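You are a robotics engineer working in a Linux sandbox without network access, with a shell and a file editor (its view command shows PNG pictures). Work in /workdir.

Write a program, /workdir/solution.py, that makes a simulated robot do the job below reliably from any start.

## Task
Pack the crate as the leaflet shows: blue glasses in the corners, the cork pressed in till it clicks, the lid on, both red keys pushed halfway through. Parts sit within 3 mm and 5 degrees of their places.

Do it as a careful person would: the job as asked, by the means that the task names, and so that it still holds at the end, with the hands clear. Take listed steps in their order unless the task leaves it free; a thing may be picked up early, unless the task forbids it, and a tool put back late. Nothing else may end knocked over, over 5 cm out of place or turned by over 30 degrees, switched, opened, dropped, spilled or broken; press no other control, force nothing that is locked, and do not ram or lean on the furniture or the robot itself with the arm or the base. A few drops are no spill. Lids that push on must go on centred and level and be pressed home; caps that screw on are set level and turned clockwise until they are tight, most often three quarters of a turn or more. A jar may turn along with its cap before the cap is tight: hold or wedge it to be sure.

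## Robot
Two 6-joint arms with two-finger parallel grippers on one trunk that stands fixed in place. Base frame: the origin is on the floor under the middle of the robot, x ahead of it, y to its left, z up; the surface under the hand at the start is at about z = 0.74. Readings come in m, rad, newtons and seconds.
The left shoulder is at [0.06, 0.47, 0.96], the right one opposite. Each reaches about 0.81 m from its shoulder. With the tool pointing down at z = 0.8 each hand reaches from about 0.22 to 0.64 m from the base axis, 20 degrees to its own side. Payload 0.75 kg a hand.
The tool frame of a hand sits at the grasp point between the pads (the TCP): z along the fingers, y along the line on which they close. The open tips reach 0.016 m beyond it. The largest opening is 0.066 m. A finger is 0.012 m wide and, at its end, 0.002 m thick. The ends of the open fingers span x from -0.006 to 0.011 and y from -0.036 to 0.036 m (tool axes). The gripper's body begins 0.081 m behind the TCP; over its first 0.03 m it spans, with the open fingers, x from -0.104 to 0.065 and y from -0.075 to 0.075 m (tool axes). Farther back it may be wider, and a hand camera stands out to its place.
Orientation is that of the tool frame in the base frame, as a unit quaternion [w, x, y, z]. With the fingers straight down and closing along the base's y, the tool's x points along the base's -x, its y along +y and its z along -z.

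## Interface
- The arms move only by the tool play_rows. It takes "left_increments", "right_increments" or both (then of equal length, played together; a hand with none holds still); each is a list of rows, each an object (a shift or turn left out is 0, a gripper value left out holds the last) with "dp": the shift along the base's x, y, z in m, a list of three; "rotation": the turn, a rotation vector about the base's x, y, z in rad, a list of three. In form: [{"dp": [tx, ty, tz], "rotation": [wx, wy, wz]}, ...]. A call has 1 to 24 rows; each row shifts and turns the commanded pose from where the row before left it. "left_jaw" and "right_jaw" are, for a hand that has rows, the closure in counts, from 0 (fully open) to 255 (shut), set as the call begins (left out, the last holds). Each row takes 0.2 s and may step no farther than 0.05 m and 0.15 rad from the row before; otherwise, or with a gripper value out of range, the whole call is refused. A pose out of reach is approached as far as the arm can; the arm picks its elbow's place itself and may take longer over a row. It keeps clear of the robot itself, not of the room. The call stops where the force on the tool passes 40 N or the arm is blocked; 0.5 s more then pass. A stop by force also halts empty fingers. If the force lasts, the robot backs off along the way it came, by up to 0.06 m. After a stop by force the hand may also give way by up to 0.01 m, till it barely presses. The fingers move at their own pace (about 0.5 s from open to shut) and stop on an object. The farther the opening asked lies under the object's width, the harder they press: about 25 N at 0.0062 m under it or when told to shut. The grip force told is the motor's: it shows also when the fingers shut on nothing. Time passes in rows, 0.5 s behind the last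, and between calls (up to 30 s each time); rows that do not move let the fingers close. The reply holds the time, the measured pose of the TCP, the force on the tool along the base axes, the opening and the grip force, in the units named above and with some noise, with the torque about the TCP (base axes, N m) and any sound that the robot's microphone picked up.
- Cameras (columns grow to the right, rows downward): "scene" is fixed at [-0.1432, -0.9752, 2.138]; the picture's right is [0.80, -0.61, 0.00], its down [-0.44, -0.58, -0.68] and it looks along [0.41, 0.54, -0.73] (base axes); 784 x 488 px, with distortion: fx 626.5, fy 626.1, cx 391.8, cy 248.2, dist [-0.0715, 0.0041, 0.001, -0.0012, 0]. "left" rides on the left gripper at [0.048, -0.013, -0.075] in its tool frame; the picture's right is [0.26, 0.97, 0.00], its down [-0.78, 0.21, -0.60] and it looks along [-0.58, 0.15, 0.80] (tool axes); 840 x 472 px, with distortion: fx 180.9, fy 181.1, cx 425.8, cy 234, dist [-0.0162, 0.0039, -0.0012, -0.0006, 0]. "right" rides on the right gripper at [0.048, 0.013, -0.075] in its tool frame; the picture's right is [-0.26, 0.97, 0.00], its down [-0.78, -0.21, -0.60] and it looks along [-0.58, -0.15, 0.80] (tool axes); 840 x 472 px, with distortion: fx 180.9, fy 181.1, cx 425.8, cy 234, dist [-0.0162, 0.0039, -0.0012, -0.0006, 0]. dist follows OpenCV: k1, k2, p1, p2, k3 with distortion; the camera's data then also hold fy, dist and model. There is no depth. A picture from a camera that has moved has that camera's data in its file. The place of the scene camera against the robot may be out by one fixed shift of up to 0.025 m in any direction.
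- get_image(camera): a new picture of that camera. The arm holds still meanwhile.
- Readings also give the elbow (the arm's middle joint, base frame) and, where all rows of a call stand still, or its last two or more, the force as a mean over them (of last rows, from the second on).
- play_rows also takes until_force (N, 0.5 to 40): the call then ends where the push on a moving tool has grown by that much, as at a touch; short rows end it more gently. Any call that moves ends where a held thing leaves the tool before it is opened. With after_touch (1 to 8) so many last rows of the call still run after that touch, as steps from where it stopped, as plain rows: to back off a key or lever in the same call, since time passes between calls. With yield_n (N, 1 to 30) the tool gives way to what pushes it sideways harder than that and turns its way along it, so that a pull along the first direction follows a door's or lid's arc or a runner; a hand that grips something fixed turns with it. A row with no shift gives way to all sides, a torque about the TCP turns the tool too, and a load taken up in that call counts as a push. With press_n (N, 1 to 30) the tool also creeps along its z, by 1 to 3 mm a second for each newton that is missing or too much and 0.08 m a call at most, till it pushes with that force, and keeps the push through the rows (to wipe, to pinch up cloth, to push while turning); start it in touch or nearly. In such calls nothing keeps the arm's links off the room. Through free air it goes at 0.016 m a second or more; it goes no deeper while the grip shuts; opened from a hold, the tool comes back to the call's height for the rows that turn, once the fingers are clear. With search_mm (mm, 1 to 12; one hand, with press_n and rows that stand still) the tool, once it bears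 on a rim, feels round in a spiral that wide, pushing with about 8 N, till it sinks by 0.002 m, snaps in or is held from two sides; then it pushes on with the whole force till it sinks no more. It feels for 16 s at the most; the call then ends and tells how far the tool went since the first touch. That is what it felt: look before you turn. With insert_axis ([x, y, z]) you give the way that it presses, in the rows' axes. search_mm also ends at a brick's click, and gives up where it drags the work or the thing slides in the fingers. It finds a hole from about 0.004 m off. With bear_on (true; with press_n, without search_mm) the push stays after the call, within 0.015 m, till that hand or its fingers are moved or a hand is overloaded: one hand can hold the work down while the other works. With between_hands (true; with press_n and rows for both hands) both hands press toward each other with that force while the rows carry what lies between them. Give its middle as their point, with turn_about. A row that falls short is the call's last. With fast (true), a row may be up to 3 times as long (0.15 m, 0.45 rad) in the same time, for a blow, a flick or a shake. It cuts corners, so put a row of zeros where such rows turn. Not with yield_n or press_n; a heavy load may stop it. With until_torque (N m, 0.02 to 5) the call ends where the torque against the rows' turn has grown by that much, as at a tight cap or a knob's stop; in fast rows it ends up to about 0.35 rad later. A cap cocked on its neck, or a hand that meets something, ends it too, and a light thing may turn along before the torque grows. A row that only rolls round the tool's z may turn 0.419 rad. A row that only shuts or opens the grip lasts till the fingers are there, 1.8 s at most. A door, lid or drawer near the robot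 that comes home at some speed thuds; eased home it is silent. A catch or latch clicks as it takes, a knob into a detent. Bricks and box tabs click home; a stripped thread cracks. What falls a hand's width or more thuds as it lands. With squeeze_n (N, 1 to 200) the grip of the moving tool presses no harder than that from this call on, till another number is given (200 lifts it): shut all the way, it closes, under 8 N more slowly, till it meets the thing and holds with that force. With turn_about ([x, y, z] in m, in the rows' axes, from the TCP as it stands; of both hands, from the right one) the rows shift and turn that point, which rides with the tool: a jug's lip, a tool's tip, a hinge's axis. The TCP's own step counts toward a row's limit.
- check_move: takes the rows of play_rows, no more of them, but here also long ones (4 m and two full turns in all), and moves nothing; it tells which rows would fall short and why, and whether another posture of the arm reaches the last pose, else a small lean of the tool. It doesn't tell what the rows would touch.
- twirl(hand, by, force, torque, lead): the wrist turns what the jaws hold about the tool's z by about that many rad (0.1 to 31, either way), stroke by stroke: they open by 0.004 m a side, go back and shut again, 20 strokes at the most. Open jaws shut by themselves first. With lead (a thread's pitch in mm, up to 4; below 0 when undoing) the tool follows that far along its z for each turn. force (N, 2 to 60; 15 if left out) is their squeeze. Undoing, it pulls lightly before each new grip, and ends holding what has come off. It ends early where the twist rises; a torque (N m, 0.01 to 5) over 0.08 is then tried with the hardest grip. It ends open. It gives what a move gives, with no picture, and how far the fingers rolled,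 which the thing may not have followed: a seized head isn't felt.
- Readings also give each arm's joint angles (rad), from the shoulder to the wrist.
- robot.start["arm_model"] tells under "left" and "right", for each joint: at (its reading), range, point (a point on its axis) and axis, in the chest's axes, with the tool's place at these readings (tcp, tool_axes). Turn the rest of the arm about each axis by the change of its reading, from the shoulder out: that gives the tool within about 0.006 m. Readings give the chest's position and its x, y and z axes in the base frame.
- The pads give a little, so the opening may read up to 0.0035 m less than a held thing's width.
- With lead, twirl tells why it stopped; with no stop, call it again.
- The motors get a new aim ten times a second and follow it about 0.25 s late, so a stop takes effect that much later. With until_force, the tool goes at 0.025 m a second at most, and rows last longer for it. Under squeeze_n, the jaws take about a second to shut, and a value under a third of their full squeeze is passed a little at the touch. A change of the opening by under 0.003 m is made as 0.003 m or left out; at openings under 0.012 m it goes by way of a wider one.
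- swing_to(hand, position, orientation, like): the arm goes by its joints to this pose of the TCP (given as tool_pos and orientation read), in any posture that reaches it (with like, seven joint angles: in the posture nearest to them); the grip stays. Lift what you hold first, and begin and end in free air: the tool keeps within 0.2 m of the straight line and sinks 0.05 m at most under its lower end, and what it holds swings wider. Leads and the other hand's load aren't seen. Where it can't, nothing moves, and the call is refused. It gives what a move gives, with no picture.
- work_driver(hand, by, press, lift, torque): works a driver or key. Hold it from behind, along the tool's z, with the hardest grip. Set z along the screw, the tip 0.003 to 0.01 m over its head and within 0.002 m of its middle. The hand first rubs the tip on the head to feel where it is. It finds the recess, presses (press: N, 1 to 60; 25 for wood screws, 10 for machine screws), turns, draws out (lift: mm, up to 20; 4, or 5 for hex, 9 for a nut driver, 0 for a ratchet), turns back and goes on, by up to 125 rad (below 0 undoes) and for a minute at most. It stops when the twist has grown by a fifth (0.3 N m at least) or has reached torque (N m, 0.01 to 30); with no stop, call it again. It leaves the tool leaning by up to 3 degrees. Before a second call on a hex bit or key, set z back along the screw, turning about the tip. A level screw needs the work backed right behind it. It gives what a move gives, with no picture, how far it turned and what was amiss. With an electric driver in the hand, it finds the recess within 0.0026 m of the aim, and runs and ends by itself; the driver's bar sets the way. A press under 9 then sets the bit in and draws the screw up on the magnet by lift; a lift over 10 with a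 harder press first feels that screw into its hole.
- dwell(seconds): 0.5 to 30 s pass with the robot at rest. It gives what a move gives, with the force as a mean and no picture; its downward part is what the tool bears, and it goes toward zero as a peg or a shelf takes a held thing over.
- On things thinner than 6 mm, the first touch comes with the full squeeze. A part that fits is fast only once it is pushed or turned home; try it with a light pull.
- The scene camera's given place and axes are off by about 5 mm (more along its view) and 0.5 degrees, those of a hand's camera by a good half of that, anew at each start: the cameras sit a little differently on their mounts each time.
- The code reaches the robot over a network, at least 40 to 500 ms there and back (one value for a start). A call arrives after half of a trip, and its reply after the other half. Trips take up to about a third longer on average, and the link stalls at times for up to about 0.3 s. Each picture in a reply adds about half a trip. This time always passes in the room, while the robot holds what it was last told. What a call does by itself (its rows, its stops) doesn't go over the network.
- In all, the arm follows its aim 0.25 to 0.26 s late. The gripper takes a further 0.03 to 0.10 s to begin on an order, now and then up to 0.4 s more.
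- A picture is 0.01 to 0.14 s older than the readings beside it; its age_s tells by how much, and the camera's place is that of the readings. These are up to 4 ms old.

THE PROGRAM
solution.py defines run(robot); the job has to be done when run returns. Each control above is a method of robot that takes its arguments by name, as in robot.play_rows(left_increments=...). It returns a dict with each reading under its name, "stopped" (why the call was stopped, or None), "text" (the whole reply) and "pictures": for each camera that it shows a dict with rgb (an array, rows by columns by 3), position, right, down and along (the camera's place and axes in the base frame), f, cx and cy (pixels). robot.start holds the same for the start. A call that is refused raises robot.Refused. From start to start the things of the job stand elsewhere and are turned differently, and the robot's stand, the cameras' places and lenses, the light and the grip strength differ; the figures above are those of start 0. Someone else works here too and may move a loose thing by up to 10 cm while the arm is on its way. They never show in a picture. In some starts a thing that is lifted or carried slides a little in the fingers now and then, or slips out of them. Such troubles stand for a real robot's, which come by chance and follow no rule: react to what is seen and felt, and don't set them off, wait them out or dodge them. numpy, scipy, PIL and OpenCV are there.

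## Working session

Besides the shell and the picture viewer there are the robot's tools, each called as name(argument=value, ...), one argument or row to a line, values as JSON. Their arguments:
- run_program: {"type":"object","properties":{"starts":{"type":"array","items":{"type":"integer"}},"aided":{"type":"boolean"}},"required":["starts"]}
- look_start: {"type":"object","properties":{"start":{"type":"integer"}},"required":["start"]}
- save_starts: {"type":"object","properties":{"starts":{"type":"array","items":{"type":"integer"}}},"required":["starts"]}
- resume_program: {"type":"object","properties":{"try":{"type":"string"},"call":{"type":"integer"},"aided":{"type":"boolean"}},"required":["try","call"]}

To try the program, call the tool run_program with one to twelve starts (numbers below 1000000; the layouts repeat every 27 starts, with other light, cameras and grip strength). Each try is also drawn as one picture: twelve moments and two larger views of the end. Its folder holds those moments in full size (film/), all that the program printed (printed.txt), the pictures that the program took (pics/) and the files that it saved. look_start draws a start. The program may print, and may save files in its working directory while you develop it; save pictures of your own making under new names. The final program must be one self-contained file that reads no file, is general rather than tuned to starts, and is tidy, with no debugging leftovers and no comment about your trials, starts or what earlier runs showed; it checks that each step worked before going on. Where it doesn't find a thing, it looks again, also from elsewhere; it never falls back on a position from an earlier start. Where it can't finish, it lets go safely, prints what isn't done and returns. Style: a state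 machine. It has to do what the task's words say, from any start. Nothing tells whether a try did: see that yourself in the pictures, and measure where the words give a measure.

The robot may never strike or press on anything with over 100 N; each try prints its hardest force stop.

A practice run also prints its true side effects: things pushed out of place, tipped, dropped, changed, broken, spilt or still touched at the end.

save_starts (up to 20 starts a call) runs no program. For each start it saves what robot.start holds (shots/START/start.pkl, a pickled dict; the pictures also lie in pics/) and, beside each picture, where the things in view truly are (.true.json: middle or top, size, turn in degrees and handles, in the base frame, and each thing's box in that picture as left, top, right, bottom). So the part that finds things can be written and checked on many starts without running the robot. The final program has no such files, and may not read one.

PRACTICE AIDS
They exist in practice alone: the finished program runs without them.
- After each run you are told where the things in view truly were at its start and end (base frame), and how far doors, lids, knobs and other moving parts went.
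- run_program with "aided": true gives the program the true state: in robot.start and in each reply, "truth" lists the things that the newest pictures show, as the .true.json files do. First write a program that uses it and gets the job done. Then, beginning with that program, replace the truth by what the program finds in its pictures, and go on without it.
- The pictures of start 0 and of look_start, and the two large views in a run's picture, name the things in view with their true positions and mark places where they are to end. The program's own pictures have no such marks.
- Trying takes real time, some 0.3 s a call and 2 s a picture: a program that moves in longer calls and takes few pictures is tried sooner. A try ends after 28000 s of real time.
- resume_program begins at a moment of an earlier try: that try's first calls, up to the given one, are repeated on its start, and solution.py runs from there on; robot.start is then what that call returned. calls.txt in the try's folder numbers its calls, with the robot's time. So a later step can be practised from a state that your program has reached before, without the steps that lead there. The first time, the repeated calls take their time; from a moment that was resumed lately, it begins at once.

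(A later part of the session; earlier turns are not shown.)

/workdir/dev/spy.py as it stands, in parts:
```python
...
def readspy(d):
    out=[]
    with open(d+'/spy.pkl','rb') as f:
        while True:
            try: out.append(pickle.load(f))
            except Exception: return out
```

View /workdir/runs/023_start196/film.png

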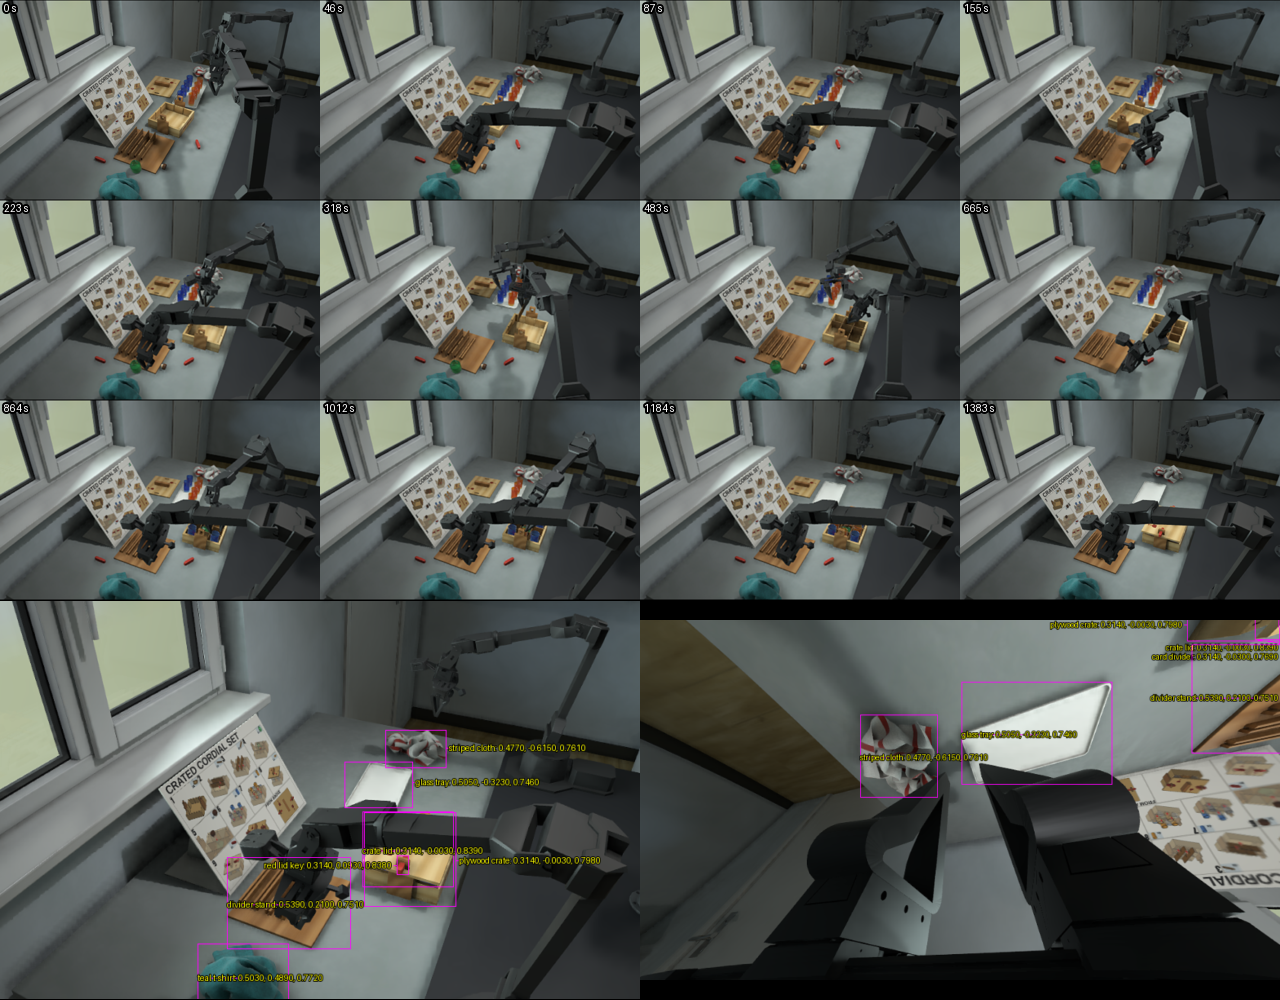

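```bash
cd /workdir; sed -n '281,300p' runs/023_start180/log.txt | cut -c1-200; cat src/e_arm.py
```

```text
 555 131 1175 take lid right 3.2 [728.8 -266.3 755.7] lean 36 stretch 0.589 to [314.9 2.7 821.0]
 559 132 1195   track lid 0.83 tint 1.0 146 [0.1 1.9 0.9 0.1 0.1 -0.1]
 561 133 1198   track lid 0.75 tint 1.0 399 [-0.2 0.1 0.4 0.0 -0.2 0.0]
 565 133 1206   shut [-2.8 -0.7 -3.9 -0.3 -0.7 0.2] opening 19.6 [-8.8 -2.9 0.8]
 567 133 1211 trouble: the right arm was stopped: stopped in row 8 (right hand): the arm was blocked; the commanded pose is now the measured one
 568 133 1214   short right 12 True [691.7 -274.6 918.8]
 580 137 1239   track crate 0.79 tint 0.97 578 [-0.1 -0.4 -0.8 -0.1 0.3 0.0]
 580 137 1239   track rack 0.83 tint 1.0 1314 [-1.1 -0.0 -1.8 -0.1 -0.4 0.0]
 580 137 1239   track key 0.82 0.75 tint 1.0 33 [0.1 1.0 -0.5 -0.3 0.1 -0.1]
 580 137 1239   track key 0.77 0.53 tint 1.0 36 [-9.9 0.1 -0.9 2.7 1.4 6.0]
 583 137 1256   watcher True [510.8 106.1 889.9] [0.1 -0.6 -0.8]
 585 139 1256   compare 73/246 0/0 80/35 78/135 [-0.9 0.4 -0.2 -0.4 0.0 -0.1] [-0.3 0.9 0.3 -0.2 -0.4 -0.0] [0.7 0.9 0.0 -0.1 0.1 0.1]
 588 141 1259   compare 73/245 0/0 81/61 82/111 [-0.2 -0.1 0.1 -0.1 -0.0 -0.1] [0.0 0.3 -1.0 0.0 -0.5 0.0] [0.7 1.0 0.4 0.1 0.1 0.1]
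 592 141 1268   brink [0.3 0.3 0.6 -0.1 0.0 0.2] [0.5 -0.3 -2.5]
 599 143 1275   compare 72/244 84/16 78/72 83/100 [0.0 -0.0 0.1 -0.0 0.0 -0.0] [-0.4 -0.2 -1.2 -0.0 -0.6 -0.1] [0.8 1.0 -0.2 -0.0 -0.0 0.1]
 599 143 1275   probe [-0.3 0.2 1.3 -0.2 0.1 0.2] [-0.2 -0.1 0.6]
 600 143 1279   seated [0.7 0.3 1.2 0.0 -0.0 -0.0] [-2.0 -3.1 10.2] 19.6
 604 145 1285   compare 65/222 80/110 70/128 82/112 [-0.2 0.1 -0.4 -0.2 0.2 0.2] [-1.1 -1.1 -1.1 -0.0 0.1 0.0] [-0.2 -0.3 -1.1 -0.0 0.5 0.1]
 604 145 1285   check0 lid True [0.8 1.1 0.7 -0.2 0.1 0.1]
 604 145 1285   check lid True [0.8 1.1 0.7 -0.2 0.1 0.1]
# ---------------------------------------------------------------- arms

SHOULDER = np.array([0.06, 0.47, 0.96])
UPPER_ARM, ELBOW_OFFSET, FOREARM, WRIST = 0.30594, 0.1974, 0.3, 0.1997
JOINT_LOW = np.array([-3.0, -1.7, 0.3, -2.6, 0.15, -3.0])
JOINT_HIGH = np.array([3.0, 1.205, 3.0, 2.6, 2.1, 3.0])
TURNABOUT = np.array([1, 1, 3, 2, 2, 2]) * MM
STIFFNESS = np.array([240, 240, 200, 140, 140, 100])
FULL_OPENING = 0.066
FLICK = np.array([0, 0, 0, 0, 0, 0.017])  # more than the dead band of the robot's own solver, which then solves anew


def about_z(angle):
    c, s = np.cos(angle), np.sin(angle)
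    return np.array([[c, -s, 0], [s, c, 0], [0, 0, 1]])


def about_y(angle):
    c, s = np.cos(angle), np.sin(angle)
    return np.array([[c, 0, s], [0, 1, 0], [-s, 0, c]])


def pointing(heading, lean=0.0, roll=0.0):
    """Tool axes: fingers down, leaning towards the heading, then rolled about themselves."""
    return about_z(heading) @ about_y(np.pi - lean) @ about_z(roll)


class Arm:
    """One arm. It takes and gives true poses; the motors' readings and soft joints stay inside."""

    def __init__(self, robot, hand):
        self.robot, self.hand = robot, hand
        self.side = 1 if hand == "left" else -1
        self.shoulder = SHOULDER * (1, self.side, 1)
        self.signs = np.array([-1, 1, 1, -1, 1, -1]) if hand == "left" else np.ones(6)
        self.errors = np.zeros(9)
        axes = np.array([[0.256 * self.side, 0.96666, 0], [-0.7759, 0.20527 * self.side, -0.5965], [-0.5765, 0.1531 * self.side, 0.8026]])
        self.mount = frame((0.048, -0.013 * self.side, -0.075), turn(turn_of(axes.T)))
        self.learnt = np.zeros((2, 6))
        self.slack = np.zeros(6)
        self.aim = self.view = self.other = None
        self.calls = 0  # since the robot's aim was last known exactly; it drifts a little with each
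        self.heard, self.gentle = "", False
        self._read(robot.start)

    # -- kinematics

    def _forward(self, joints):
        waist = about_z(joints[0])
        forearm = waist @ about_y(joints[1] + joints[2])
        axes = forearm @ about_z(joints[3]) @ about_y(joints[4]) @ about_z(joints[5])
        upper = waist @ about_y(joints[1] + ELBOW_OFFSET)[:, 2]
        return frame(self.shoulder + UPPER_ARM * upper + FOREARM * forearm[:, 2] + WRIST * axes[:, 2], axes)

    def _jacobian(self, joints, point=(0, 0, 0)):
        here = self._forward(joints) @ frame(point)
        return np.array([difference(self._forward(joints + step) @ frame(point), here) for step in np.eye(6) * 1e-5]).T / 1e-5

    def pose_at(self, joints, errors=None):
        """The tool's true pose at these readings; `errors` are joint offsets and the stand's shift."""
        errors = self.errors if errors is None else errors
        return shifted(self._forward(joints + errors[:6]), errors[6:])

    @property
    def pose(self):
        return self.pose_at(self.joints)

    def stretch(self, pose):
        """Distance from the shoulder to the wrist."""
        return size(pose[:3, 3] - WRIST * pose[:3, 2] - self.shoulder - self.errors[6:])

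    def solve(self, pose, reach=0.603):
        """The readings at which the tool truly has this pose, or None."""
        wrist = pose[:3, 3] - WRIST * pose[:3, 2] - self.shoulder - self.errors[6:]
        span = size(wrist)
        if not 0.12 < span < reach:
            return None
        waist, slope = np.arctan2(wrist[1], wrist[0]), np.arccos(wrist[2] / span)
        upper = slope - np.arccos((UPPER_ARM**2 + span**2 - FOREARM**2) / (2 * UPPER_ARM * span)) - ELBOW_OFFSET
        fore = slope + np.arccos((FOREARM**2 + span**2 - UPPER_ARM**2) / (2 * FOREARM * span))
        rest = (about_z(waist) @ about_y(fore)).T @ pose[:3, :3]
        angles = np.arctan2(rest[1, 2], rest[0, 2]), np.arccos(np.clip(rest[2, 2], -1, 1)), np.arctan2(rest[2, 1], -rest[2, 0])
        joints = np.array([waist, upper, fore - upper, *angles]) - self.errors[:6]
        return joints if (joints > JOINT_LOW).all() and (joints < JOINT_HIGH).all() else None

    def strain(self, pose):
        """How awkward a pose is: 0 for an easy one, infinite for one out of reach."""
        joints, stretch = self.solve(pose, 0.6), self.stretch(pose)
        if joints is None or stretch < 0.27 or joints[4] < 0.25 or abs(joints[3]) > 2.4 or abs(joints[5]) > 2.8:
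            return np.inf
        excess = [(stretch - 0.56) / 0.025, (0.38 - stretch) / 0.05, (0.9 - joints[4]) / 0.4, (abs(joints[5]) - 1.6) / 1.0]
        return (np.clip(excess, 0, None) ** 2).sum()

    def heading(self, point):
        return np.arctan2(point[1] - self.shoulder[1], point[0] - self.shoulder[0])

    # -- soft joints

    def _read(self, reply):
        joints = np.delete(reply[self.hand + "_joint angles"], 2) * self.signs
        miss = reply[self.hand + "_tool_pos"] - self._forward(joints)[:3, 3]
        self.joints = joints + np.linalg.pinv(self._jacobian(joints)[:3], 0.05) @ miss
        self.opening = reply[self.hand + "_grip_width"]
        self.force = np.array(reply[self.hand + "_force"])
        self.heard += str(reply.get("heard") or "")
        self.reply = reply

    def _call(self, control, **arguments):
        """Uses a control of the robot. Its reply tells of both arms."""
        reply = control(**arguments)
        self._read(reply)
        self.other._read(reply)

    def _lag(self, joints, slack):
        """How far the aim must lead each joint; `slack` is -1 or 1 for a joint that moves that way."""
        forearm = FOREARM * np.sin(joints[1] + joints[2])
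        wrist = UPPER_ARM * np.sin(joints[1] + ELBOW_OFFSET) + forearm
        back = np.array([-2.7, -3.6 - 85 * wrist, -6.6 - 25 * forearm, -2.5, -5, -3]) * MM + self.learnt[0]
        ahead = np.array([2.9, 8 - 25 * wrist, 1, 2.3, 1, 3.2]) * MM + self.learnt[1]
        return (back + ahead) / 2 + slack * (ahead - back) / 2

    def _send(self, aims, **options):
        """Plays the aims as rows, split where one would be too long."""
        rows = []
        for aim in aims:
            step = difference(self._forward(aim), self._forward(self.aim))
            count = int(max(size(step[:3]) / 0.049, size(step[3:]) / 0.147)) + 1
            rows += [{"dp": (step[:3] / count).tolist(), "rotation": (step[3:] / count).tolist()}] * count
            self.aim = aim
        for first in range(0, len(rows), 24):
            self._call(self.robot.play_rows, **{self.hand + "_increments": rows[first:first + 24]}, **options)
            self.calls += 1
            if self.reply["stopped"]:
                self.slack = np.zeros(6)
                self.aim = self.joints + self._lag(self.joints, self.slack)
                raise Trouble(f"the {self.hand} arm was stopped: {self.reply['stopped']}")

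    def follow(self, path, free=True):
        """Goes along a list of readings, leading each joint by its lag."""
        before, aims, travel = self.joints, [], np.zeros(6)
        extra = self.aim - before - self._lag(before, self.slack)
        for joints in path:
            step = joints - before
            travel = np.where(step * travel < 0, 0, travel) + step
            slack = (self.slack + step / TURNABOUT).clip(-1, 1)
            if not aims and abs(slack - self.slack)[1] > 0.7:
                aims += [before + self._lag(before, 0.85 * slack) + extra] * 2
            extra = extra * np.exp(-abs(step) / 0.04)
            self.slack, before = slack, joints
            aims.append(joints + self._lag(joints, slack) + extra)
        self._send(aims + aims[-1:])
        if size(difference(self.pose_at(path[-1]), self.pose)[:3]) > 0.025:
            self.swing(self.joints)
            raise Trouble(f"the {self.hand} arm fell short")
        if free and abs(travel[1]) > 0.05:
            self.learnt[int(travel[1] > 0), 1] += 0.4 * np.clip(path[-1][1] - self.joints[1], -0.02, 0.02)

    def straight(self, pose, pace, sag=0.0):
        """Readings every `pace` on the straight way to a pose, or None. `sag` lowers all of it, to bear on what lies beneath."""
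        here, step = shifted(self.pose, -sag * EZ), difference(pose, self.pose)
        count = int(max(size(step[:3]) / pace, size(step[3:]) / (5 * pace))) + 1
        path = [self.solve(stepped(here, step * (k + 1) / count), 0.6055) for k in range(count)]
        return None if any(joints is None for joints in path) else path

    def line(self, pose, pace=0.015, free=True, sag=0.0):
        path = self.straight(pose, pace, sag)
        if not path:
            raise Trouble(f"the {self.hand} arm cannot go straight there")
        self.follow(path, free)

    def sweep(self, start, goal):
        """Readings on the way between two sets of them, eased at both ends."""
        step = difference(self.pose_at(goal), self.pose_at(start))
        count = int(max(size(step[:3]) / 0.028, size(step[3:]) / 0.1, size(goal - start) / 0.13)) + 2
        share = np.arange(1, count + 1) / count
        return list(start + np.outer(share - np.sin(2 * np.pi * share) / 14, goal - start))

    def creep(self, pose, point, across=0.9 * MM, lever=0.03):
        """Comes down onto a pose in small steps, unless held up, while the wrist takes out the sideways miss at a point of the tool."""
        scale, owed = np.array([1, 1, 0.1]), 0
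        for _ in range(12):
            here = self.pose @ frame(point)
            miss = difference(pose @ frame(point), here)
            if miss[2] > -1.2 * MM and size(miss[:2]) + lever * abs(miss[5]) < across or owed > 8 * MM:
                break
            slopes = self._jacobian(self.joints + self.errors[:6], point)
            onward = np.r_[miss[:2] * (size(miss[:2]) > 3 * MM), np.clip(miss[2] + 0.8 * MM, -2.5 * MM, 0), 0, 0, 0]
            step = np.linalg.solve(slopes.T @ slopes + 0.02**2 * np.eye(6), slopes.T @ onward)
            wrist, wanted = slopes[[0, 1, 5], 3:] * scale[:, None], (miss - onward)[[0, 1, 5]] * scale
            step[3:] += 0.6 * np.linalg.solve(wrist.T @ wrist + 0.03**2 * np.eye(3), wrist.T @ wanted).clip(-0.02, 0.02)
            aim = self.aim + step
            self._send([aim - FLICK, aim, aim])
            owed = max(owed + apply(self.pose, point)[2] - here[2, 3] - onward[2], 0)
            across += 0.05 * MM

    def press(self, force, point):
        """Bears straight down at a point of the tool for a moment."""
        rest = self.aim
        give = -force * self._jacobian(self.joints + self.errors[:6], point)[2] / STIFFNESS
        self._send([rest + give * share for share in (*np.arange(1, 9) / 8, 1, 1, 1, 0.6, 0.3, 0, 0)])

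    def swing(self, joints):
        """Lets the robot swing the arm through free air, which also makes its aim known."""
        aim = joints + self._lag(joints, 0)
        pose, like = self._forward(aim), np.insert(aim * self.signs, 2, 0)
        quaternion = np.roll(Rotation.from_matrix(pose[:3, :3]).as_quat(), 1)
        self._call(self.robot.swing_to, hand=self.hand, position=pose[:3, 3].tolist(), orientation=quaternion.tolist(), like=like.tolist())
        self.aim, self.slack, self.calls = aim, np.zeros(6), 0

    def jaws(self, opening, gently=False):
        options = {self.hand + "_jaw": int(np.clip(round(255 * (1 - opening / FULL_OPENING)), 0, 255))}
        if gently != self.gentle:
            options["squeeze_n"], self.gentle = 10 if gently else 200, gently
        self._send([self.aim] * (8 if gently else 4), **options)

    def grips(self, width):
        return max(width - 4.5 * MM, 0.6 * MM) < self.opening < width + 3.5 * MM and self.reply[self.hand + "_finger_force"] > 3

    # -- camera

    def look(self):
        self.view = self.place_view(View(self.robot.get_image(camera=self.hand)["pictures"][self.hand]), self.joints, self.opening)
        return self.view

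    def place_view(self, view, joints, opening):
        """Gives a view its camera's pose, as far as the arm's errors are known by now."""
        view.arm, view.joints, view.opening = self, joints, opening
        view.pose = self.pose_at(joints) @ self.mount
        view.screens = [(fingers(round(opening / MM)), inverse(self.mount))]
        return view
```

```bash
cd /workdir; cat src/h_plan.py; cat dev/spy.py
```

```text
# ---------------------------------------------------------------- grasps and plans

CRUISE = TABLE + 0.13
Grasp = namedtuple("Grasp", "pose held width opening cost edgewise sliding", defaults=[False, False])
Place = namedtuple("Place", "kind pose entry")
Plan = namedtuple("Plan", "cost arm thing grasp goal place")


def grasps_at(points, headings, leans, width, opening, cost=0.0, twist=0.0, base=np.eye(4)):
    """Tool poses in a thing's axes, and its pose in the tool's once the fingers have shut and turned it by `twist`.

    Lengths are in millimetres and angles in degrees.
    """
    def tool(point, heading, lean):
        axes = pointing(heading * DEG, lean * DEG)
        return base @ frame(np.array(point) * MM - axes @ PAD, axes)

    return [Grasp(tool(point, heading + twist, lean), inverse(tool(point, heading, lean)), width * MM, opening * MM, cost + ((lean - 5) / 25) ** 2)
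            for point, heading, lean in product(points, headings, leans)]


def handle_grasps(alongs, height, leans):
    """Grasps of the lid's handle; the fingers may turn the lid as they shut."""
    return [grasp for twist, along in product(range(-36, 37, 12), alongs)
            for grasp in grasps_at([(along, 0, height)], (0, 180), leans, 18, 40 + abs(twist) / 2, (twist / 15) ** 2 + min(abs(along), 15) / 4, twist)]


def sliding_grasps_of(thing):
    """The ways to hold the crate, the rack or the lid to slide it over the table."""
    grasps = {Kinds.crate: grasps_at([(-85.5, 0, 44), (85.5, 0, 44)], (90, -90), range(0, 45, 5), 9, 28),
              Kinds.rack: grasps_at([(x, 0, 17) for x in RACK_SLOTS], (90, -90), range(0, 35, 10), 16, 28),
              Kinds.lid: handle_grasps((-38, -24, 24, 38), 26, range(30, 64, 4))}
    return [grasp._replace(sliding=True) for grasp in grasps[thing.kind]]


def grasps_of(thing, neck_leans=(0, 10, 20)):
    """The ways to hold a thing for its place, deep in the fingers if there is room."""
    kind, all_round = thing.kind, range(0, 360, 15)
    if kind is Kinds.key:
        return grasps_at([(0, -17, 0), (0, 17, 0)], (90, -90), range(-20, 50, 10), 12, 30) if thing.pose[2, 2] > 0.7 else []
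    if kind is Kinds.lid:
        return handle_grasps((-10, 0, 10), 23, range(0, 54, 4))
    if kind in (Kinds.flask, Kinds.corked, Kinds.cork):
        return grasps_at([(0, 0, 15 if kind is Kinds.cork else 52.5)], all_round, neck_leans, 24.8, 43)
    if kind.shape is GLASS:
        return [grasp for height, opening, cost in ((50, 56, 0), (58, 56, 3), (58, 49, 5))
                for grasp in grasps_at([(0, 0, height)], all_round, range(0, 45, 10), 40.5, opening, cost)]
    return [grasp for height, cost in ((25, 0), (30, 2)) for grasp in grasps_at([(0, 0, height)], (90, -90), range(-20, 45, 10), 3, 20, cost)]


def rough_grasps_of(thing):
    """The ways to hold a thing from above however it lies; they serve to move it somewhere handier, or to turn it over."""
    kind, tilt, leans = thing.kind, np.arctan2(-thing.pose[2, 0], thing.pose[2, 2]), range(-45, 55, 5)
    if kind is Kinds.key:
        upright = thing.pose[2, 2] > 0.7
        base = np.eye(4) if upright else frame(rotation=about_y(-np.pi / 2))
        grasps = grasps_at([(0, 0, 2)], (0, 180), leans, 54, 66, 0.5, base=base)
        for twist in range(-45, 46, 15):
            grasps += grasps_at([(0, 0, 0)], (90, -90), (-30, -15, *range(0, 55, 5)), 12 if upright else 16, 32 + abs(twist) / 3, (twist / 25) ** 2, twist, base)
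        return grasps
    if not is_tipped(thing.pose) or kind is Kinds.lid:
        return grasps_of(thing, range(-40, 41, 10))
    if kind.period:
        base = frame(kind.shape.middle, about_y(-np.pi / 2))
        return [grasp._replace(edgewise=True) for along, lean, opening in product((-44, 44, -72, 72), range(0, 45, 10), (56, 49))
                for grasp in grasps_at([(0, along, 2 + 5 * np.sin(lean * DEG))], (90, -90), [lean], 42, opening,
                                       lean / 8 + (abs(along) - 44) / 8 + (56 - opening) / 4, base=base)]
    girths = ([(24, 38, 0.3), (36, 39, 0), (48, 40, 0.3), (58, 41, 1)] if kind.shape is GLASS
              else [(12, 24.8, 0)] if kind is Kinds.cork else [(24, 46.6, 0), (52, 24.8, 2)])
    twists = range(0, 180, 30) if is_inverted(thing.pose) else [0]
    return [grasp for (height, width, cost), (spare, tight), twist in product(girths, ((15, 0), (7, 2)), twists)
            for grasp in grasps_at([(0, 0, 0)], (0, 180), leans, width, width + spare, cost + tight, twist, frame(height * MM * EZ, about_y(-tilt)))]


def places_in_crate():
    """What goes where, in the leaflet's order. `entry` leads from a place to where the part comes free."""
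    def place(kind, x, y, z, entry, yaw=0.0):
        return Place(kind, flat(x * MM, y * MM, z * MM, yaw), np.array(entry) * MM)

    over_walls = (0, 0, WALL_TOP - FLOOR)
    return [*(place(Kinds.slots_up, a * PITCH / 2, 0, FLOOR, over_walls) for a in (1, -1)),
            *(place(Kinds.slots_down, 0, a * PITCH / 2, FLOOR, over_walls, np.pi / 2) for a in (-1, 1)),
            place(Kinds.flask, 0, 0, FLOOR, over_walls),
            place(Kinds.cork, 0, 0, FLOOR + CORK_SEAT, (0, 0, 8)),
            *(place(Kinds.blue, a * PITCH, b * PITCH, FLOOR, over_walls) for b, a in product((1, -1), repeat=2)),
            *(place(Kinds.orange, a * PITCH, b * PITCH, FLOOR, over_walls) for a, b in ((0, 1), (1, 0), (0, -1), (-1, 0))),
            place(Kinds.lid, 0, 0, POST_SHOULDER, (0, 0, POST_TOP - POST_SHOULDER)),
            *(place(Kinds.key, 0, a * TENON, LID_TOP + 8, (0, -a * 35, 0)) for a in (-1, 1))]


def alike(kind, pose):
    """The poses in which a thing fills the same place."""
    return [pose @ flat(0, 0, 0, yaw) for yaw in np.arange(0, 2 * np.pi - 1e-6, kind.period or 15 * DEG)]


def clearance(tool, opening, things, level=TABLE, most=8 * MM):
    """The room round a hand. Its body must keep farther off than its fingers."""
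    for shape, spare in ((fingers(round(opening / MM)), 0), (HAND_BODY, 6 * MM)):
        most = min(most, foot(shape, tool) - level - 2 * spare + 2 * MM)
        for thing in things:
            if most > 0:
                most = gap(shape, tool, thing.shape, thing.pose, most + spare) - spare
    return most


def upward(tool):
    """The way up that keeps a thing midway between the fingers."""
    return unit(EZ - tool[2, 1] * tool[:3, 1])


def hand_at(pose, opening):
    return [Part(fingers(round(opening / MM)), pose), Part(HAND_BODY, pose)]


def release_opening(grasp, place):
    """How far the fingers open to let go; in the crate there is little room."""
    return max(grasp.width + 7 * MM, 14 * MM) if place else grasp.opening


class Planner:
    """Picks the arm and the grasp by which a thing gets to one of several poses with the most ease and room."""

    def __init__(self, arms, world):
        self.arms, self.world = arms, world
        self.shunned = []  # arms and tool poses with which a grasp has failed

    def station(self, arm, tool, opening, offsets, things, level=TABLE):
        """The cost of being at a pose and at some offsets from it."""
        poses = [shifted(tool, offset) for offset in ((0, 0, 0), *offsets)]
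        strain = max(arm.strain(pose) for pose in poses)
        room = min(clearance(pose, opening, things, level) for pose in poses) if np.isfinite(strain) else 0
        return strain + (8 * MM / room - 1) if room > 1.2 * MM else np.inf

    def pick(self, arm, thing, grasp):
        """The cost of getting the fingers round a thing. As a last resort they may roll a toppled neighbour aside."""
        tool = thing.pose @ grasp.pose
        if gap(HAND_BODY, tool, thing.shape, thing.pose, 4 * MM) < 4 * MM:
            return np.inf
        others, turned = self.world.apart_from(thing), tool @ grasp.held
        jostles = size(difference(turned, thing.pose)[3:]) > DEG and any(
            gap(thing.shape, turned, other.shape, other.pose, 2 * MM) < 2 * MM for other in others if other is not thing.parent)
        firm = [other for other in others if other.kind.period or not is_tipped(other.pose)]
        holder = hand_at(thing.parent.pose, thing.parent.opening) if thing.parent in self.arms else []
        level, above = min(foot(thing.shape, thing.pose), TABLE), [0.03 * upward(tool)]
        cost = self.station(arm, tool, grasp.opening, above, others + holder, level)
        if np.isinf(cost) and firm != others and clearance(shifted(tool, 9 * MM * EZ), grasp.opening, others, level) > 0:
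            cost = 10 + self.station(arm, tool, grasp.opening, above, firm + holder, level)
        return cost + 4 * jostles

    def plan(self, thing, goals, grasps, place=None):
        """The best plan, or None. `goals` are pairs of a pose and its own cost. A held thing is taken over only with the grasps given."""
        options = [(0, 0, arm, thing.grasp._replace(held=thing.local)) for arm in self.arms if thing.parent is arm]
        for arm, grasp in product([arm for arm in self.arms if not self.world.load(arm)], grasps):
            tool = thing.pose @ grasp.pose
            cost = grasp.cost + sum(2 for other, pose in self.shunned if other is arm and size(difference(pose, tool)[3:]) < 25 * DEG)
            options.append((cost + arm.strain(tool), cost, arm, grasp))
        others = [other for other in self.world.apart_from(thing) if other.parent is not thing]
        entry = self.world.one(Kinds.crate).pose[:3, :3] @ place.entry if place else np.zeros(3)
        way_in = [entry + 0.025 * EZ, entry] + [entry / 3, entry * 2 / 3] * bool(size(entry) > 2 * entry[2])
        best, known, poses = Plan(np.inf, *[None] * 5), {}, np.reshape([goal for goal, _ in goals], (-1, 4, 4))
        for bound, cost, arm, grasp in sorted(options, key=lambda option: option[0]):
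            if bound >= best.cost:
                break
            ends, opening = poses @ inverse(grasp.held), release_opening(grasp, place)
            sound = np.flatnonzero((ends[:, 2, 2] < -0.4) & (abs(ends[:, 2, 1]) < np.where(poses[:, 2, 3] > CRUISE, 0.8, 0.3)))
            if len(sound) and thing.parent is not arm:
                cost += self.pick(arm, thing, grasp)
            for end, (goal, extra) in ((ends[k], goals[k]) for k in sound):
                if cost + extra < best.cost:
                    key = (arm, opening, (end.round(3) + 0.0).tobytes())
                    if key not in known:
                        known[key] = self.station(arm, end, opening, way_in, others)
                    if cost + extra + known[key] < best.cost:
                        best = Plan(cost + extra + known[key], arm, thing, grasp, goal, place)
        return best if best.arm else None


# ---------------------------------------------------------------- getting about


class Pilot:
    """Moves the hands over the things on the table, and takes pictures."""

    def __init__(self, arms, world):
        self.arms, self.world = arms, world

    def parts(self, arm, pose):
        """The hand and its load as shapes, with the tool at a pose."""
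        load = self.world.load(arm)
        return hand_at(pose, arm.opening) + ([Part(load.shape, pose @ load.local)] if load else [])

    def lowest(self, arm, pose):
        """The lowest point of the hand and its load, which may hang a little askew."""
        load = self.world.load(arm)
        heights = [foot(*part) for part in self.parts(arm, pose)]
        return min(*heights, heights[-1] - 0.1 * load.shape.radius if load else np.inf)

    def room(self, arm, pose, most):
        """The distance from a hand and its load to the other hand and the leaflet."""
        other = arm.other
        around = self.parts(other, other.pose) + [(thing.shape, thing.pose) for thing in self.world.all(Kinds.leaflet)]
        return min(gap(*part, *obstacle, most) for part in self.parts(arm, pose) for obstacle in around)

    def raised(self, arm, pose, reach=0.596):
        """A pose lifted clear of everything on the table, and drawn in where that takes it out of reach."""
        pose = shifted(pose, max(CRUISE - self.lowest(arm, pose), 0) * EZ)
        outward = unit((apply(pose, -WRIST * EZ) - arm.shoulder) * (1, 1, 0))
        return shifted(pose, -1.1 * max(arm.stretch(pose) - reach, 0) * outward)

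    def rise(self, arm):
        """Lifts a hand straight up, or by the shoulder alone where the wrist cannot follow."""
        pose = self.raised(arm, arm.pose)
        lift = pose[2, 3] - arm.pose[2, 3]
        if lift > 8 * MM:
            arm.follow(arm.straight(pose, 0.02) or arm.sweep(arm.joints, arm.joints - np.eye(6)[1] * lift / 0.35))

    def route(self, arm, goal):
        """The readings on a way over to above the goal, and the room that it leaves."""
        start, goal, routes = arm.pose, self.raised(arm, goal), []
        for via in ([], [start], [goal], [start, goal]):
            stops = [arm.solve(pose, 0.605) for pose in [self.raised(arm, pose, 0.48) for pose in via] + [goal]]
            if any(joints is None for joints in stops):
                continue
            path = [joints for a, b in zip([arm.joints] + stops, stops) for joints in arm.sweep(a, b)]
            lifted = [arm.solve(self.raised(arm, arm.pose_at(joints), 0.6), 0.605) for joints in path]
            path = [old if new is None or size(new - old) > 0.5 else new for old, new in zip(path, lifted)]
            routes.append((min(self.room(arm, arm.pose_at(joints), 25 * MM) for joints in path), path))
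            if routes[-1][0] >= min(self.room(arm, start, 25 * MM), self.room(arm, goal, 25 * MM)) - 1 * MM:
                break
        return max(routes, key=lambda route: route[0], default=(0, None))

    def travel(self, arm, goal, insist=True):
        """Goes up, and over to above the goal; the other hand makes way if need be."""
        self.rise(arm)
        if arm.calls > 25:
            arm.swing(arm.joints)
        room, path = self.route(arm, goal)
        if room < 10 * MM and insist:
            self.park(arm.other, False)
            room, path = self.route(arm, goal)
        if room <= 0:
            raise Trouble(f"there is no free way for the {arm.hand} hand")
        arm.follow(path)

    def home(self, arm):
        """The pose in which a hand waits; a load stays about level."""
        lean = min(np.arccos(-arm.pose[2, 2]), 40 * DEG) if self.world.load(arm) else 10 * DEG
        return frame((0.39 + 0.1 * np.sin(lean - 10 * DEG), 0.45 * arm.side, 0.98), pointing(0, lean))

    def park(self, arm, insist=True):
        if size(difference(self.home(arm), arm.pose)[:3]) > 0.03:
            self.travel(arm, self.home(arm), insist)

    def viewpoint(self, arm, target, distance, turned=0.0, roll=0.0, aside=0.0):
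        """A pose from which the camera sees a point, as steeply and from as near that distance as may be."""
        best = None
        for lean, factor, extra in product(np.arange(10, 55, 5) * DEG, (1, 1.13, 1.27, 1.42, 1.6), (0, -0.3, 0.3)):
            axes = pointing(arm.heading(target) + turned + extra, lean, roll)
            pose = frame(target - axes @ (arm.mount[:3, 3] + factor * distance * unit(np.array([-0.1, np.tan(aside), 1]))), axes)
            cost = lean / (15 * DEG) + 6 * (factor - 1) + 2 * abs(extra) + 0.5 * arm.strain(pose)
            if cost < (best[0] if best else np.inf) and self.lowest(arm, pose) > CRUISE and self.room(arm, pose, 0.03) >= 0.03:
                best = cost, pose

    def post(self, arm, thing, tools):
        """Takes an idle hand to where it best sees what the other one holds at the first of some poses."""
        worker, view = arm.other, copy(arm.view)
        busy = [part for tool in tools for part in self.parts(worker, tool)]
        pose = tools[0] @ thing.local
        target = apply(pose, thing.shape.middle)
        hiding = busy[:2] + [(other.shape, other.pose) for other in self.world.things if size(other.middle - target) < 0.15 and other is not thing]
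        view.screens = [(fingers(round(arm.opening / MM)), inverse(arm.mount))]
        own = unit(target - apply(tools[0], worker.mount[:3, 3]))

        def worth(tool):
            strain, back = arm.strain(tool), inverse(tool @ arm.mount)
            if strain > 3 or (abs(view.project(apply(back, target)) - view.centre + (0, 100)) > (330, 110)).any():
                return 0
            count = Trace(view, thing.shape, back @ pose, [(shape, back @ at) for shape, at in hiding], 4.0).count
            return count * (1.1 - (own @ unit(target - inverse(back)[:3, 3])) ** 2) / (1 + 0.1 * strain)

        options = [(1.4 * worth(arm.pose), arm.pose)]
        for bearing, distance, aside, lean in product(np.arange(-150, 151, 20) * DEG, (0.17, 0.21, 0.25, 0.29), (-1, 0, 1), (15 * DEG, 40 * DEG)):
            bearing += arm.heading(target)
            axes = pointing(bearing + aside * 50 * DEG, lean)
            tool = self.raised(arm, frame(target - distance * about_z(bearing)[:, 0] - axes @ arm.mount[:3, 3], axes))
            options.append((worth(tool), tool))
        for value, tool in sorted(options, key=lambda option: -option[0]):
            if value > 0 and min(gap(*part, *obstacle, 0.035) for part in self.parts(arm, tool) for obstacle in busy) >= 0.035:
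                if tool is options[0][1]:
                    return True
                room, path = self.route(arm, tool)
                if room >= 20 * MM:
                    arm.follow(path)
                    return True
        return False

    def look(self, arm):
        view, other = arm.look(), arm.other
        view.screens += [(shape, inverse(view.pose) @ pose) for shape, pose in self.parts(other, other.pose)[:2]]
        return view

    def look_at(self, arm, target, distance, *angles):
        """A list of one view of a point, or of none if no pose gives one."""
        self.park(arm.other)
        pose = self.viewpoint(arm, np.array(target), distance, *angles)
        if pose is None:
            return []
        self.travel(arm, pose)
        return [self.look(arm)]
import pickle,numpy as np
class Spy:
    """wraps robot, logs every call to spy.pkl (without pictures)"""
    def __init__(s,robot):
        s.r=robot; s.start=robot.start; s.Refused=robot.Refused; s.f=open('spy.pkl','wb'); s.last=robot.start; s.n=0; s.pics=0; s.truth=None
        s.put('start',{},robot.start)
    def put(s,name,k,r):
        pickle.dump((name,k,{a:b for a,b in r.items() if a!='pictures'}),s.f); s.f.flush()
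    def note(s,tag,**k): s.put('note',{'tag':tag},k)
    def __getattr__(s,name):
        f=getattr(s.r,name)
        def call(**k):
            r=f(**k); s.n+=1; s.pics+=name=='get_image'; s.put(name,k,r)
            if name!='get_image': s.last=r
            elif r.get('truth'): s.truth=r['truth']
            return r
        return call
def readspy(d):
    out=[]
    with open(d+'/spy.pkl','rb') as f:
        while True:
            try: out.append(pickle.load(f))
            except Exception: return out
```

```bash
cd /workdir/dev; cat > q1.py <<'E'
import sys,numpy as np
from spy import readspy
np.set_printoptions(precision=3,suppress=True,linewidth=200)
L=[l for l in readspy('/workdir/runs/'+sys.argv[1]) if l[0]!='note']
h=sys.argv[2]
for n in range(int(sys.argv[3]),int(sys.argv[4])+1):
    name,k,r=L[n]
    if name=='get_image': continue
    rows=k.get(h+'_increments',[])
    print(n,name,len(rows),'sum',np.sum([x['dp'] for x in rows],0) if rows else '', 'pos',np.array(r[h+'_tool_pos']),'F',r[h+'_force'],'q',np.array(r[h+'_joint angles']),r['stopped'],r.get('heard'))
    if r['stopped']:
        for x in rows: print('   ',np.array(x['dp'])*1000,np.array(x['rotation']))
E
python q1.py 023_start180 right 563 569; grep -l "blocked" ../runs/0{19,20,21,22,23}_*/log.txt; grep -h "stopped" ../runs/0{19,20,21,22,23}_*/log.txt | cut -c1-150
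```

```text
563 play_rows 3 sum [ 0.002  0.002 -0.001] pos [ 0.732 -0.256  0.781] F [-5.9, -2.3, 1.3] q [ 0.367  1.19   0.     0.637 -0.305  0.723  0.501] None None
564 play_rows 3 sum [-0.001 -0.    -0.002] pos [ 0.73  -0.255  0.774] F [3.3, 1.3, -0.2] q [ 0.367  1.199  0.     0.637 -0.302  0.721  0.499] None None
565 play_rows 4 sum [0. 0. 0.] pos [ 0.729 -0.256  0.773] F [-8.8, -2.9, 0.8] q [ 0.367  1.197  0.     0.639 -0.304  0.726  0.501] None None
566 play_rows 7 sum [0.003 0.002 0.052] pos [ 0.725 -0.256  0.791] F [1.5, -0.1, -3.9] q [ 0.367  1.157  0.     0.656 -0.281  0.764  0.476] None None
567 play_rows 8 sum [-0.017 -0.006  0.124] pos [ 0.711 -0.262  0.83 ] F [4.3, 1.7, -1.3] q [ 0.367  1.086  0.     0.632 -0.243  0.949  0.415] stopped in row 8 (right hand): the arm was blocked; the commanded pose is now the measured one None
    [-3.932 -1.434 12.742] [-0.003  0.011 -0.   ]
    [-2.803 -0.987 16.505] [-0.001  0.004 -0.   ]
    [-1.689 -0.557 19.516] [ 0.001 -0.002  0.   ]
    [-0.813 -0.227 22.154] [ 0.003 -0.008  0.   ]
    [-2.69  -0.957 17.424] [-0.001  0.003  0.   ]
    [-2.577 -0.927 17.63 ] [-0.001  0.002  0.   ]
    [-2.425 -0.882 17.995] [-0.     0.001  0.   ]
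    [0. 0. 0.] [0. 0. 0.]
568 play_rows 9 sum [-0.016 -0.006  0.121] pos [ 0.697 -0.267  0.921] F [0.3, 0.7, -4.5] q [ 0.367  0.944  0.     0.599 -0.211  1.134  0.361] None None
569 play_rows 0 sum  pos [ 0.697 -0.267  0.923] F [0.7, -0.3, -3.8] q [ 0.367  0.942  0.     0.597 -0.211  1.134  0.361] None None
../runs/019_start87/log.txt
../runs/023_start180/log.txt
 589 151 1001 trouble: the left arm was stopped: stopped in row 5 (left hand): the held thing left the tool; the commanded pose is now the measured on
 683 173 1173 trouble: the right arm was stopped: stopped in row 5 (right hand): the held thing left the tool; the commanded pose is now the measured 
 659 186 1477 trouble: the right arm was stopped: stopped in row 5 (right hand): the held thing left the tool; the commanded pose is now the measured 
  50  19  128 trouble: the left arm was stopped: stopped in row 7 (left hand): the held thing left the tool; the commanded pose is now the measured on
 717 167 1241 trouble: the left arm was stopped: stopped in row 11 (left hand): the held thing left the tool; the commanded pose is now the measured o
 281  76  525 trouble: the left arm was stopped: stopped in row 14 (left hand): the held thing left the tool; the commanded pose is now the measured o
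 784 177 1440 trouble: the right arm was stopped: stopped in row 6 (right hand): the arm was blocked; the commanded pose is now the measured one
 785 177 1442 trouble: the right arm was stopped: stopped in row 9 (right hand): the arm was blocked; the commanded pose is now the measured one
 637 156 1339 trouble: the right arm was stopped: stopped in row 7 (right hand): the held thing left the tool; the commanded pose is now the measured 
 567 133 1211 trouble: the right arm was stopped: stopped in row 8 (right hand): the arm was blocked; the commanded pose is now the measured one
```

```bash
cd /workdir/dev; python q1.py 019_start87 right 781 787 | cut -c1-230; grep -n "take lid" -A6 ../runs/019_start87/log.txt | cut -c1-160 | head -40
```

```text
781 play_rows 3 sum [-0.    -0.    -0.001] pos [ 0.754 -0.266  0.779] F [0.7, -0.4, 1.6] q [ 0.354  1.176  0.     0.777 -0.635  0.424  0.862] None None
782 play_rows 4 sum [0. 0. 0.] pos [ 0.754 -0.265  0.779] F [-6.6, -1.8, 1.5] q [ 0.353  1.176  0.     0.775 -0.614  0.424  0.836] None None
783 play_rows 7 sum [0.002 0.001 0.051] pos [ 0.75  -0.266  0.792] F [5.3, 2.5, -5.2] q [ 0.354  1.133  0.     0.806 -0.581  0.454  0.801] None None
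784 play_rows 8 sum [-0.007 -0.004  0.134] pos [ 0.74  -0.271  0.813] F [3.1, 1.1, -2.4] q [ 0.354  1.08   0.     0.796 -0.454  0.593  0.654] stopped in row 6 (right hand): the arm was blocked; the commanded pose is now the measur
    [-2.006 -0.863 15.158] [-0.002  0.006 -0.001]
    [-1.377 -0.689 17.809] [-0.001  0.002 -0.001]
    [ 0.55  -0.003 23.087] [ 0.003 -0.009 -0.001]
    [-0.488 -0.402 21.024] [ 0.001 -0.004 -0.001]
    [-1.291 -0.707 18.983] [-0.001  0.    -0.001]
    [-1.264 -0.7   19.08 ] [-0.001 -0.    -0.001]
    [-1.238 -0.692 19.181] [-0.001 -0.    -0.001]
    [0. 0. 0.] [0. 0. 0.]
785 play_rows 10 sum [-0.004 -0.003  0.148] pos [ 0.731 -0.273  0.843] F [3.0, 0.7, -1.8] q [ 0.354  1.045  0.     0.724 -0.354  0.773  0.525] stopped in row 9 (right hand): the arm was blocked; the commanded pose is now the measu
    [ 2.714  1.025 16.904] [ 0.008 -0.021  0.   ]
    [0. 0. 0.] [0. 0. 0.]
    [-0.616 -0.396 21.099] [ 0.001 -0.004 -0.   ]
    [-0.551 -0.38  19.372] [ 0.001 -0.003 -0.001]
    [-1.097 -0.585 18.113] [-0.001 -0.001 -0.001]
    [-1.109 -0.592 18.107] [-0.001 -0.001 -0.001]
    [-1.121 -0.598 18.097] [-0.001 -0.    -0.001]
    [-1.135 -0.606 18.086] [-0.001 -0.    -0.001]
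    [-1.15  -0.617 18.071] [-0.001 -0.    -0.001]
    [0. 0. 0.] [0. 0. 0.]
786 play_rows 9 sum [-0.01  -0.004  0.127] pos [ 0.722 -0.276  0.936] F [2.5, 1.0, -3.4] q [ 0.354  0.93   0.     0.632 -0.288  0.984  0.426] None None
787 play_rows 0 sum  pos [ 0.722 -0.276  0.937] F [2.2, 0.6, -3.1] q [ 0.354  0.929  0.     0.632 -0.288  0.984  0.426] None None
378: 771 175 1408 take lid right 5.3 [767.9 -273.9 754.5] lean 48 stretch 0.582 to [313.5 2.6 821.0]
379- 775 176 1425   track lid 0.72 tint 0.96 121 [-2.2 -0.4 0.9] [0.7 -0.3 0.5]
380- 777 177 1428   track lid 0.67 tint 0.87 410 [-0.0 1.8 0.8] [-0.7 0.4 -0.9]
381- 782 177 1436   shut [-0.7 -0.8 -0.7 0.3 0.0 -0.4] opening 19.6 [-6.6 -1.8 1.5]
382- 783 177 1438   short right 13 True [755.7 -271.9 786.3]
383- 784 177 1440 trouble: the right arm was stopped: stopped in row 6 (right hand): the arm was blocked; the commanded pose is now the measured one
384- 785 177 1442 trouble: the right arm was stopped: stopped in row 9 (right hand): the arm was blocked; the commanded pose is now the measured one
```

```bash
cd /workdir/dev; python pics.py 023_start180 2 0,0,840,472 0.75 132 133 134 135; cat pics.py | head -20
```

```text
"""python pics.py run cols crop(x0,y0,x1,y1) scale n...  (n = picture count as in the log)"""
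from lib import *
import sys
def picpath(d,n): return [p for p in sorted(glob.glob(d+'/pics/*.png'),key=lambda p:int(os.path.basename(p).split('_')[0])) if not os.path.basename(p).startswith('000')][n-1]
if __name__=='__main__':
    d=glob.glob('/workdir/runs/'+sys.argv[1])[-1]; c=eval(sys.argv[3]); ns=list(map(int,sys.argv[5:]))
    grid('a',[zoom(loadview(picpath(d,n)).colour.clip(0,1)*255,*c,float(sys.argv[4]),.75,0) for n in ns],int(sys.argv[2]),[str(n) for n in ns])
```

View /workdir/v/a.png

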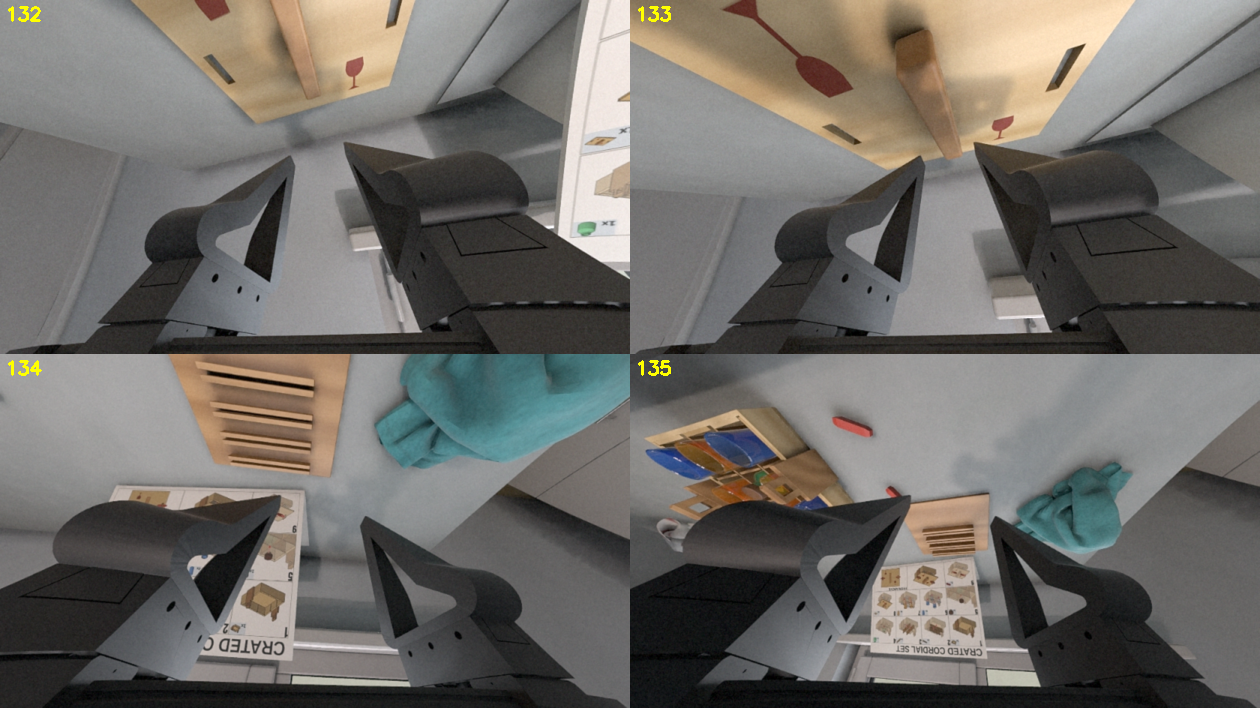

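```bash
cd /workdir/dev; cat > q2.py <<'E'
import sys,glob,re,numpy as np
from spy import readspy
np.set_printoptions(precision=3,suppress=True,linewidth=200)
rows=[]
for d in sorted(glob.glob('/workdir/runs/02[0-3]_*')+glob.glob('/workdir/runs/019_*')):
    log=open(d+'/log.txt').read().split('\n')
    L=[l for l in readspy(d) if l[0]!='note']
    for i,l in enumerate(log):
        if 'take lid' in l:
            h=l.split()[5]
            s=[m for m in log[i:i+6] if ' shut ' in m]
            if not s: continue
            n=int(s[0].split()[0])
            if n+2>=len(L): continue
            p0=np.array(L[n][2][h+'_tool_pos']);p1=np.array(L[n+1][2][h+'_tool_pos']);p2=np.array(L[n+2][2][h+'_tool_pos'])
            c1=np.sum([x['dp'] for x in L[n+1][1].get(h+'_increments',[{'dp':[0,0,0]}])],0);c2=np.sum([x['dp'] for x in L[n+2][1].get(h+'_increments',[{'dp':[0,0,0]}])],0)
            r=np.hypot(p0[0]-.06,abs(p0[1])-.47)
            rows.append((r,d[14:],h,round(c1[2]*1e3),round((p1-p0)[2]*1e3),round(c2[2]*1e3),round((p2-p1)[2]*1e3),round(L[n+2][2]['time']-L[n+1][2]['time'],1),bool(L[n+2][2]['stopped']),L[n][2][h+'_joint angles'][1]))
for r in sorted(rows)[-30:]: print('%.3f'%r[0],*r[1:])
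E
python q2.py
```

```text
0.694 020_start116 right 47 14 131 128 2.3 False 1.152
0.697 022_start161 right 46 6 136 143 2.6 False 1.161
0.697 023_start188 right 41 13 125 123 2.2 False 1.145
0.697 020_start117 right 56 19 124 121 2.2 False 1.145
0.698 021_start134 right 53 15 127 122 2.1 False 1.147
0.698 021_start157 right 50 17 128 123 2.4 False 1.178
0.698 023_start184 right 49 17 130 126 2.6 False 1.206
0.699 021_start130 right 49 16 129 123 2.3 False 1.145
0.700 019_start54 right 57 22 121 116 2.2 False 1.187
0.700 022_start179 right 50 11 134 130 2.3 False 1.15
0.703 023_start180 right 52 17 124 40 2.4 True 1.197
0.703 020_start126 right 51 10 129 130 2.1 False 1.176
0.706 021_start156 right 44 15 128 124 2.3 False 1.175
0.706 019_start67 right 56 19 126 123 2.2 False 1.19
0.706 023_start189 right 48 16 128 123 2.3 False 1.19
0.706 021_start129 right 54 17 126 123 2.6 False 1.187
0.707 019_start54 right 49 12 131 85 1.6 True 1.178
0.707 023_start183 right 50 14 130 125 2.4 False 1.197
0.710 020_start112 right 49 13 127 121 2.3 False 1.168
0.716 019_start64 right 54 16 132 126 2.2 False 1.161
0.717 019_start78 right 51 14 131 127 2.3 False 1.155
0.717 019_start84 right 53 16 128 124 2.3 False 1.162
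0.717 019_start84 right 53 16 128 124 2.3 False 1.162
0.718 023_start186 right 49 15 135 133 2.2 False 1.196
0.720 020_start124 right 50 12 137 131 2.4 False 1.178
0.724 019_start87 right 51 13 134 21 2.0 True 1.176
0.724 021_start158 right 50 14 133 129 2.4 False 1.185
0.725 023_start185 right 51 12 134 129 2.2 False 1.192
0.727 021_start131 right 49 12 136 131 2.3 False 1.201
0.728 019_start66 right 48 12 130 121 2.5 False 1.187
```

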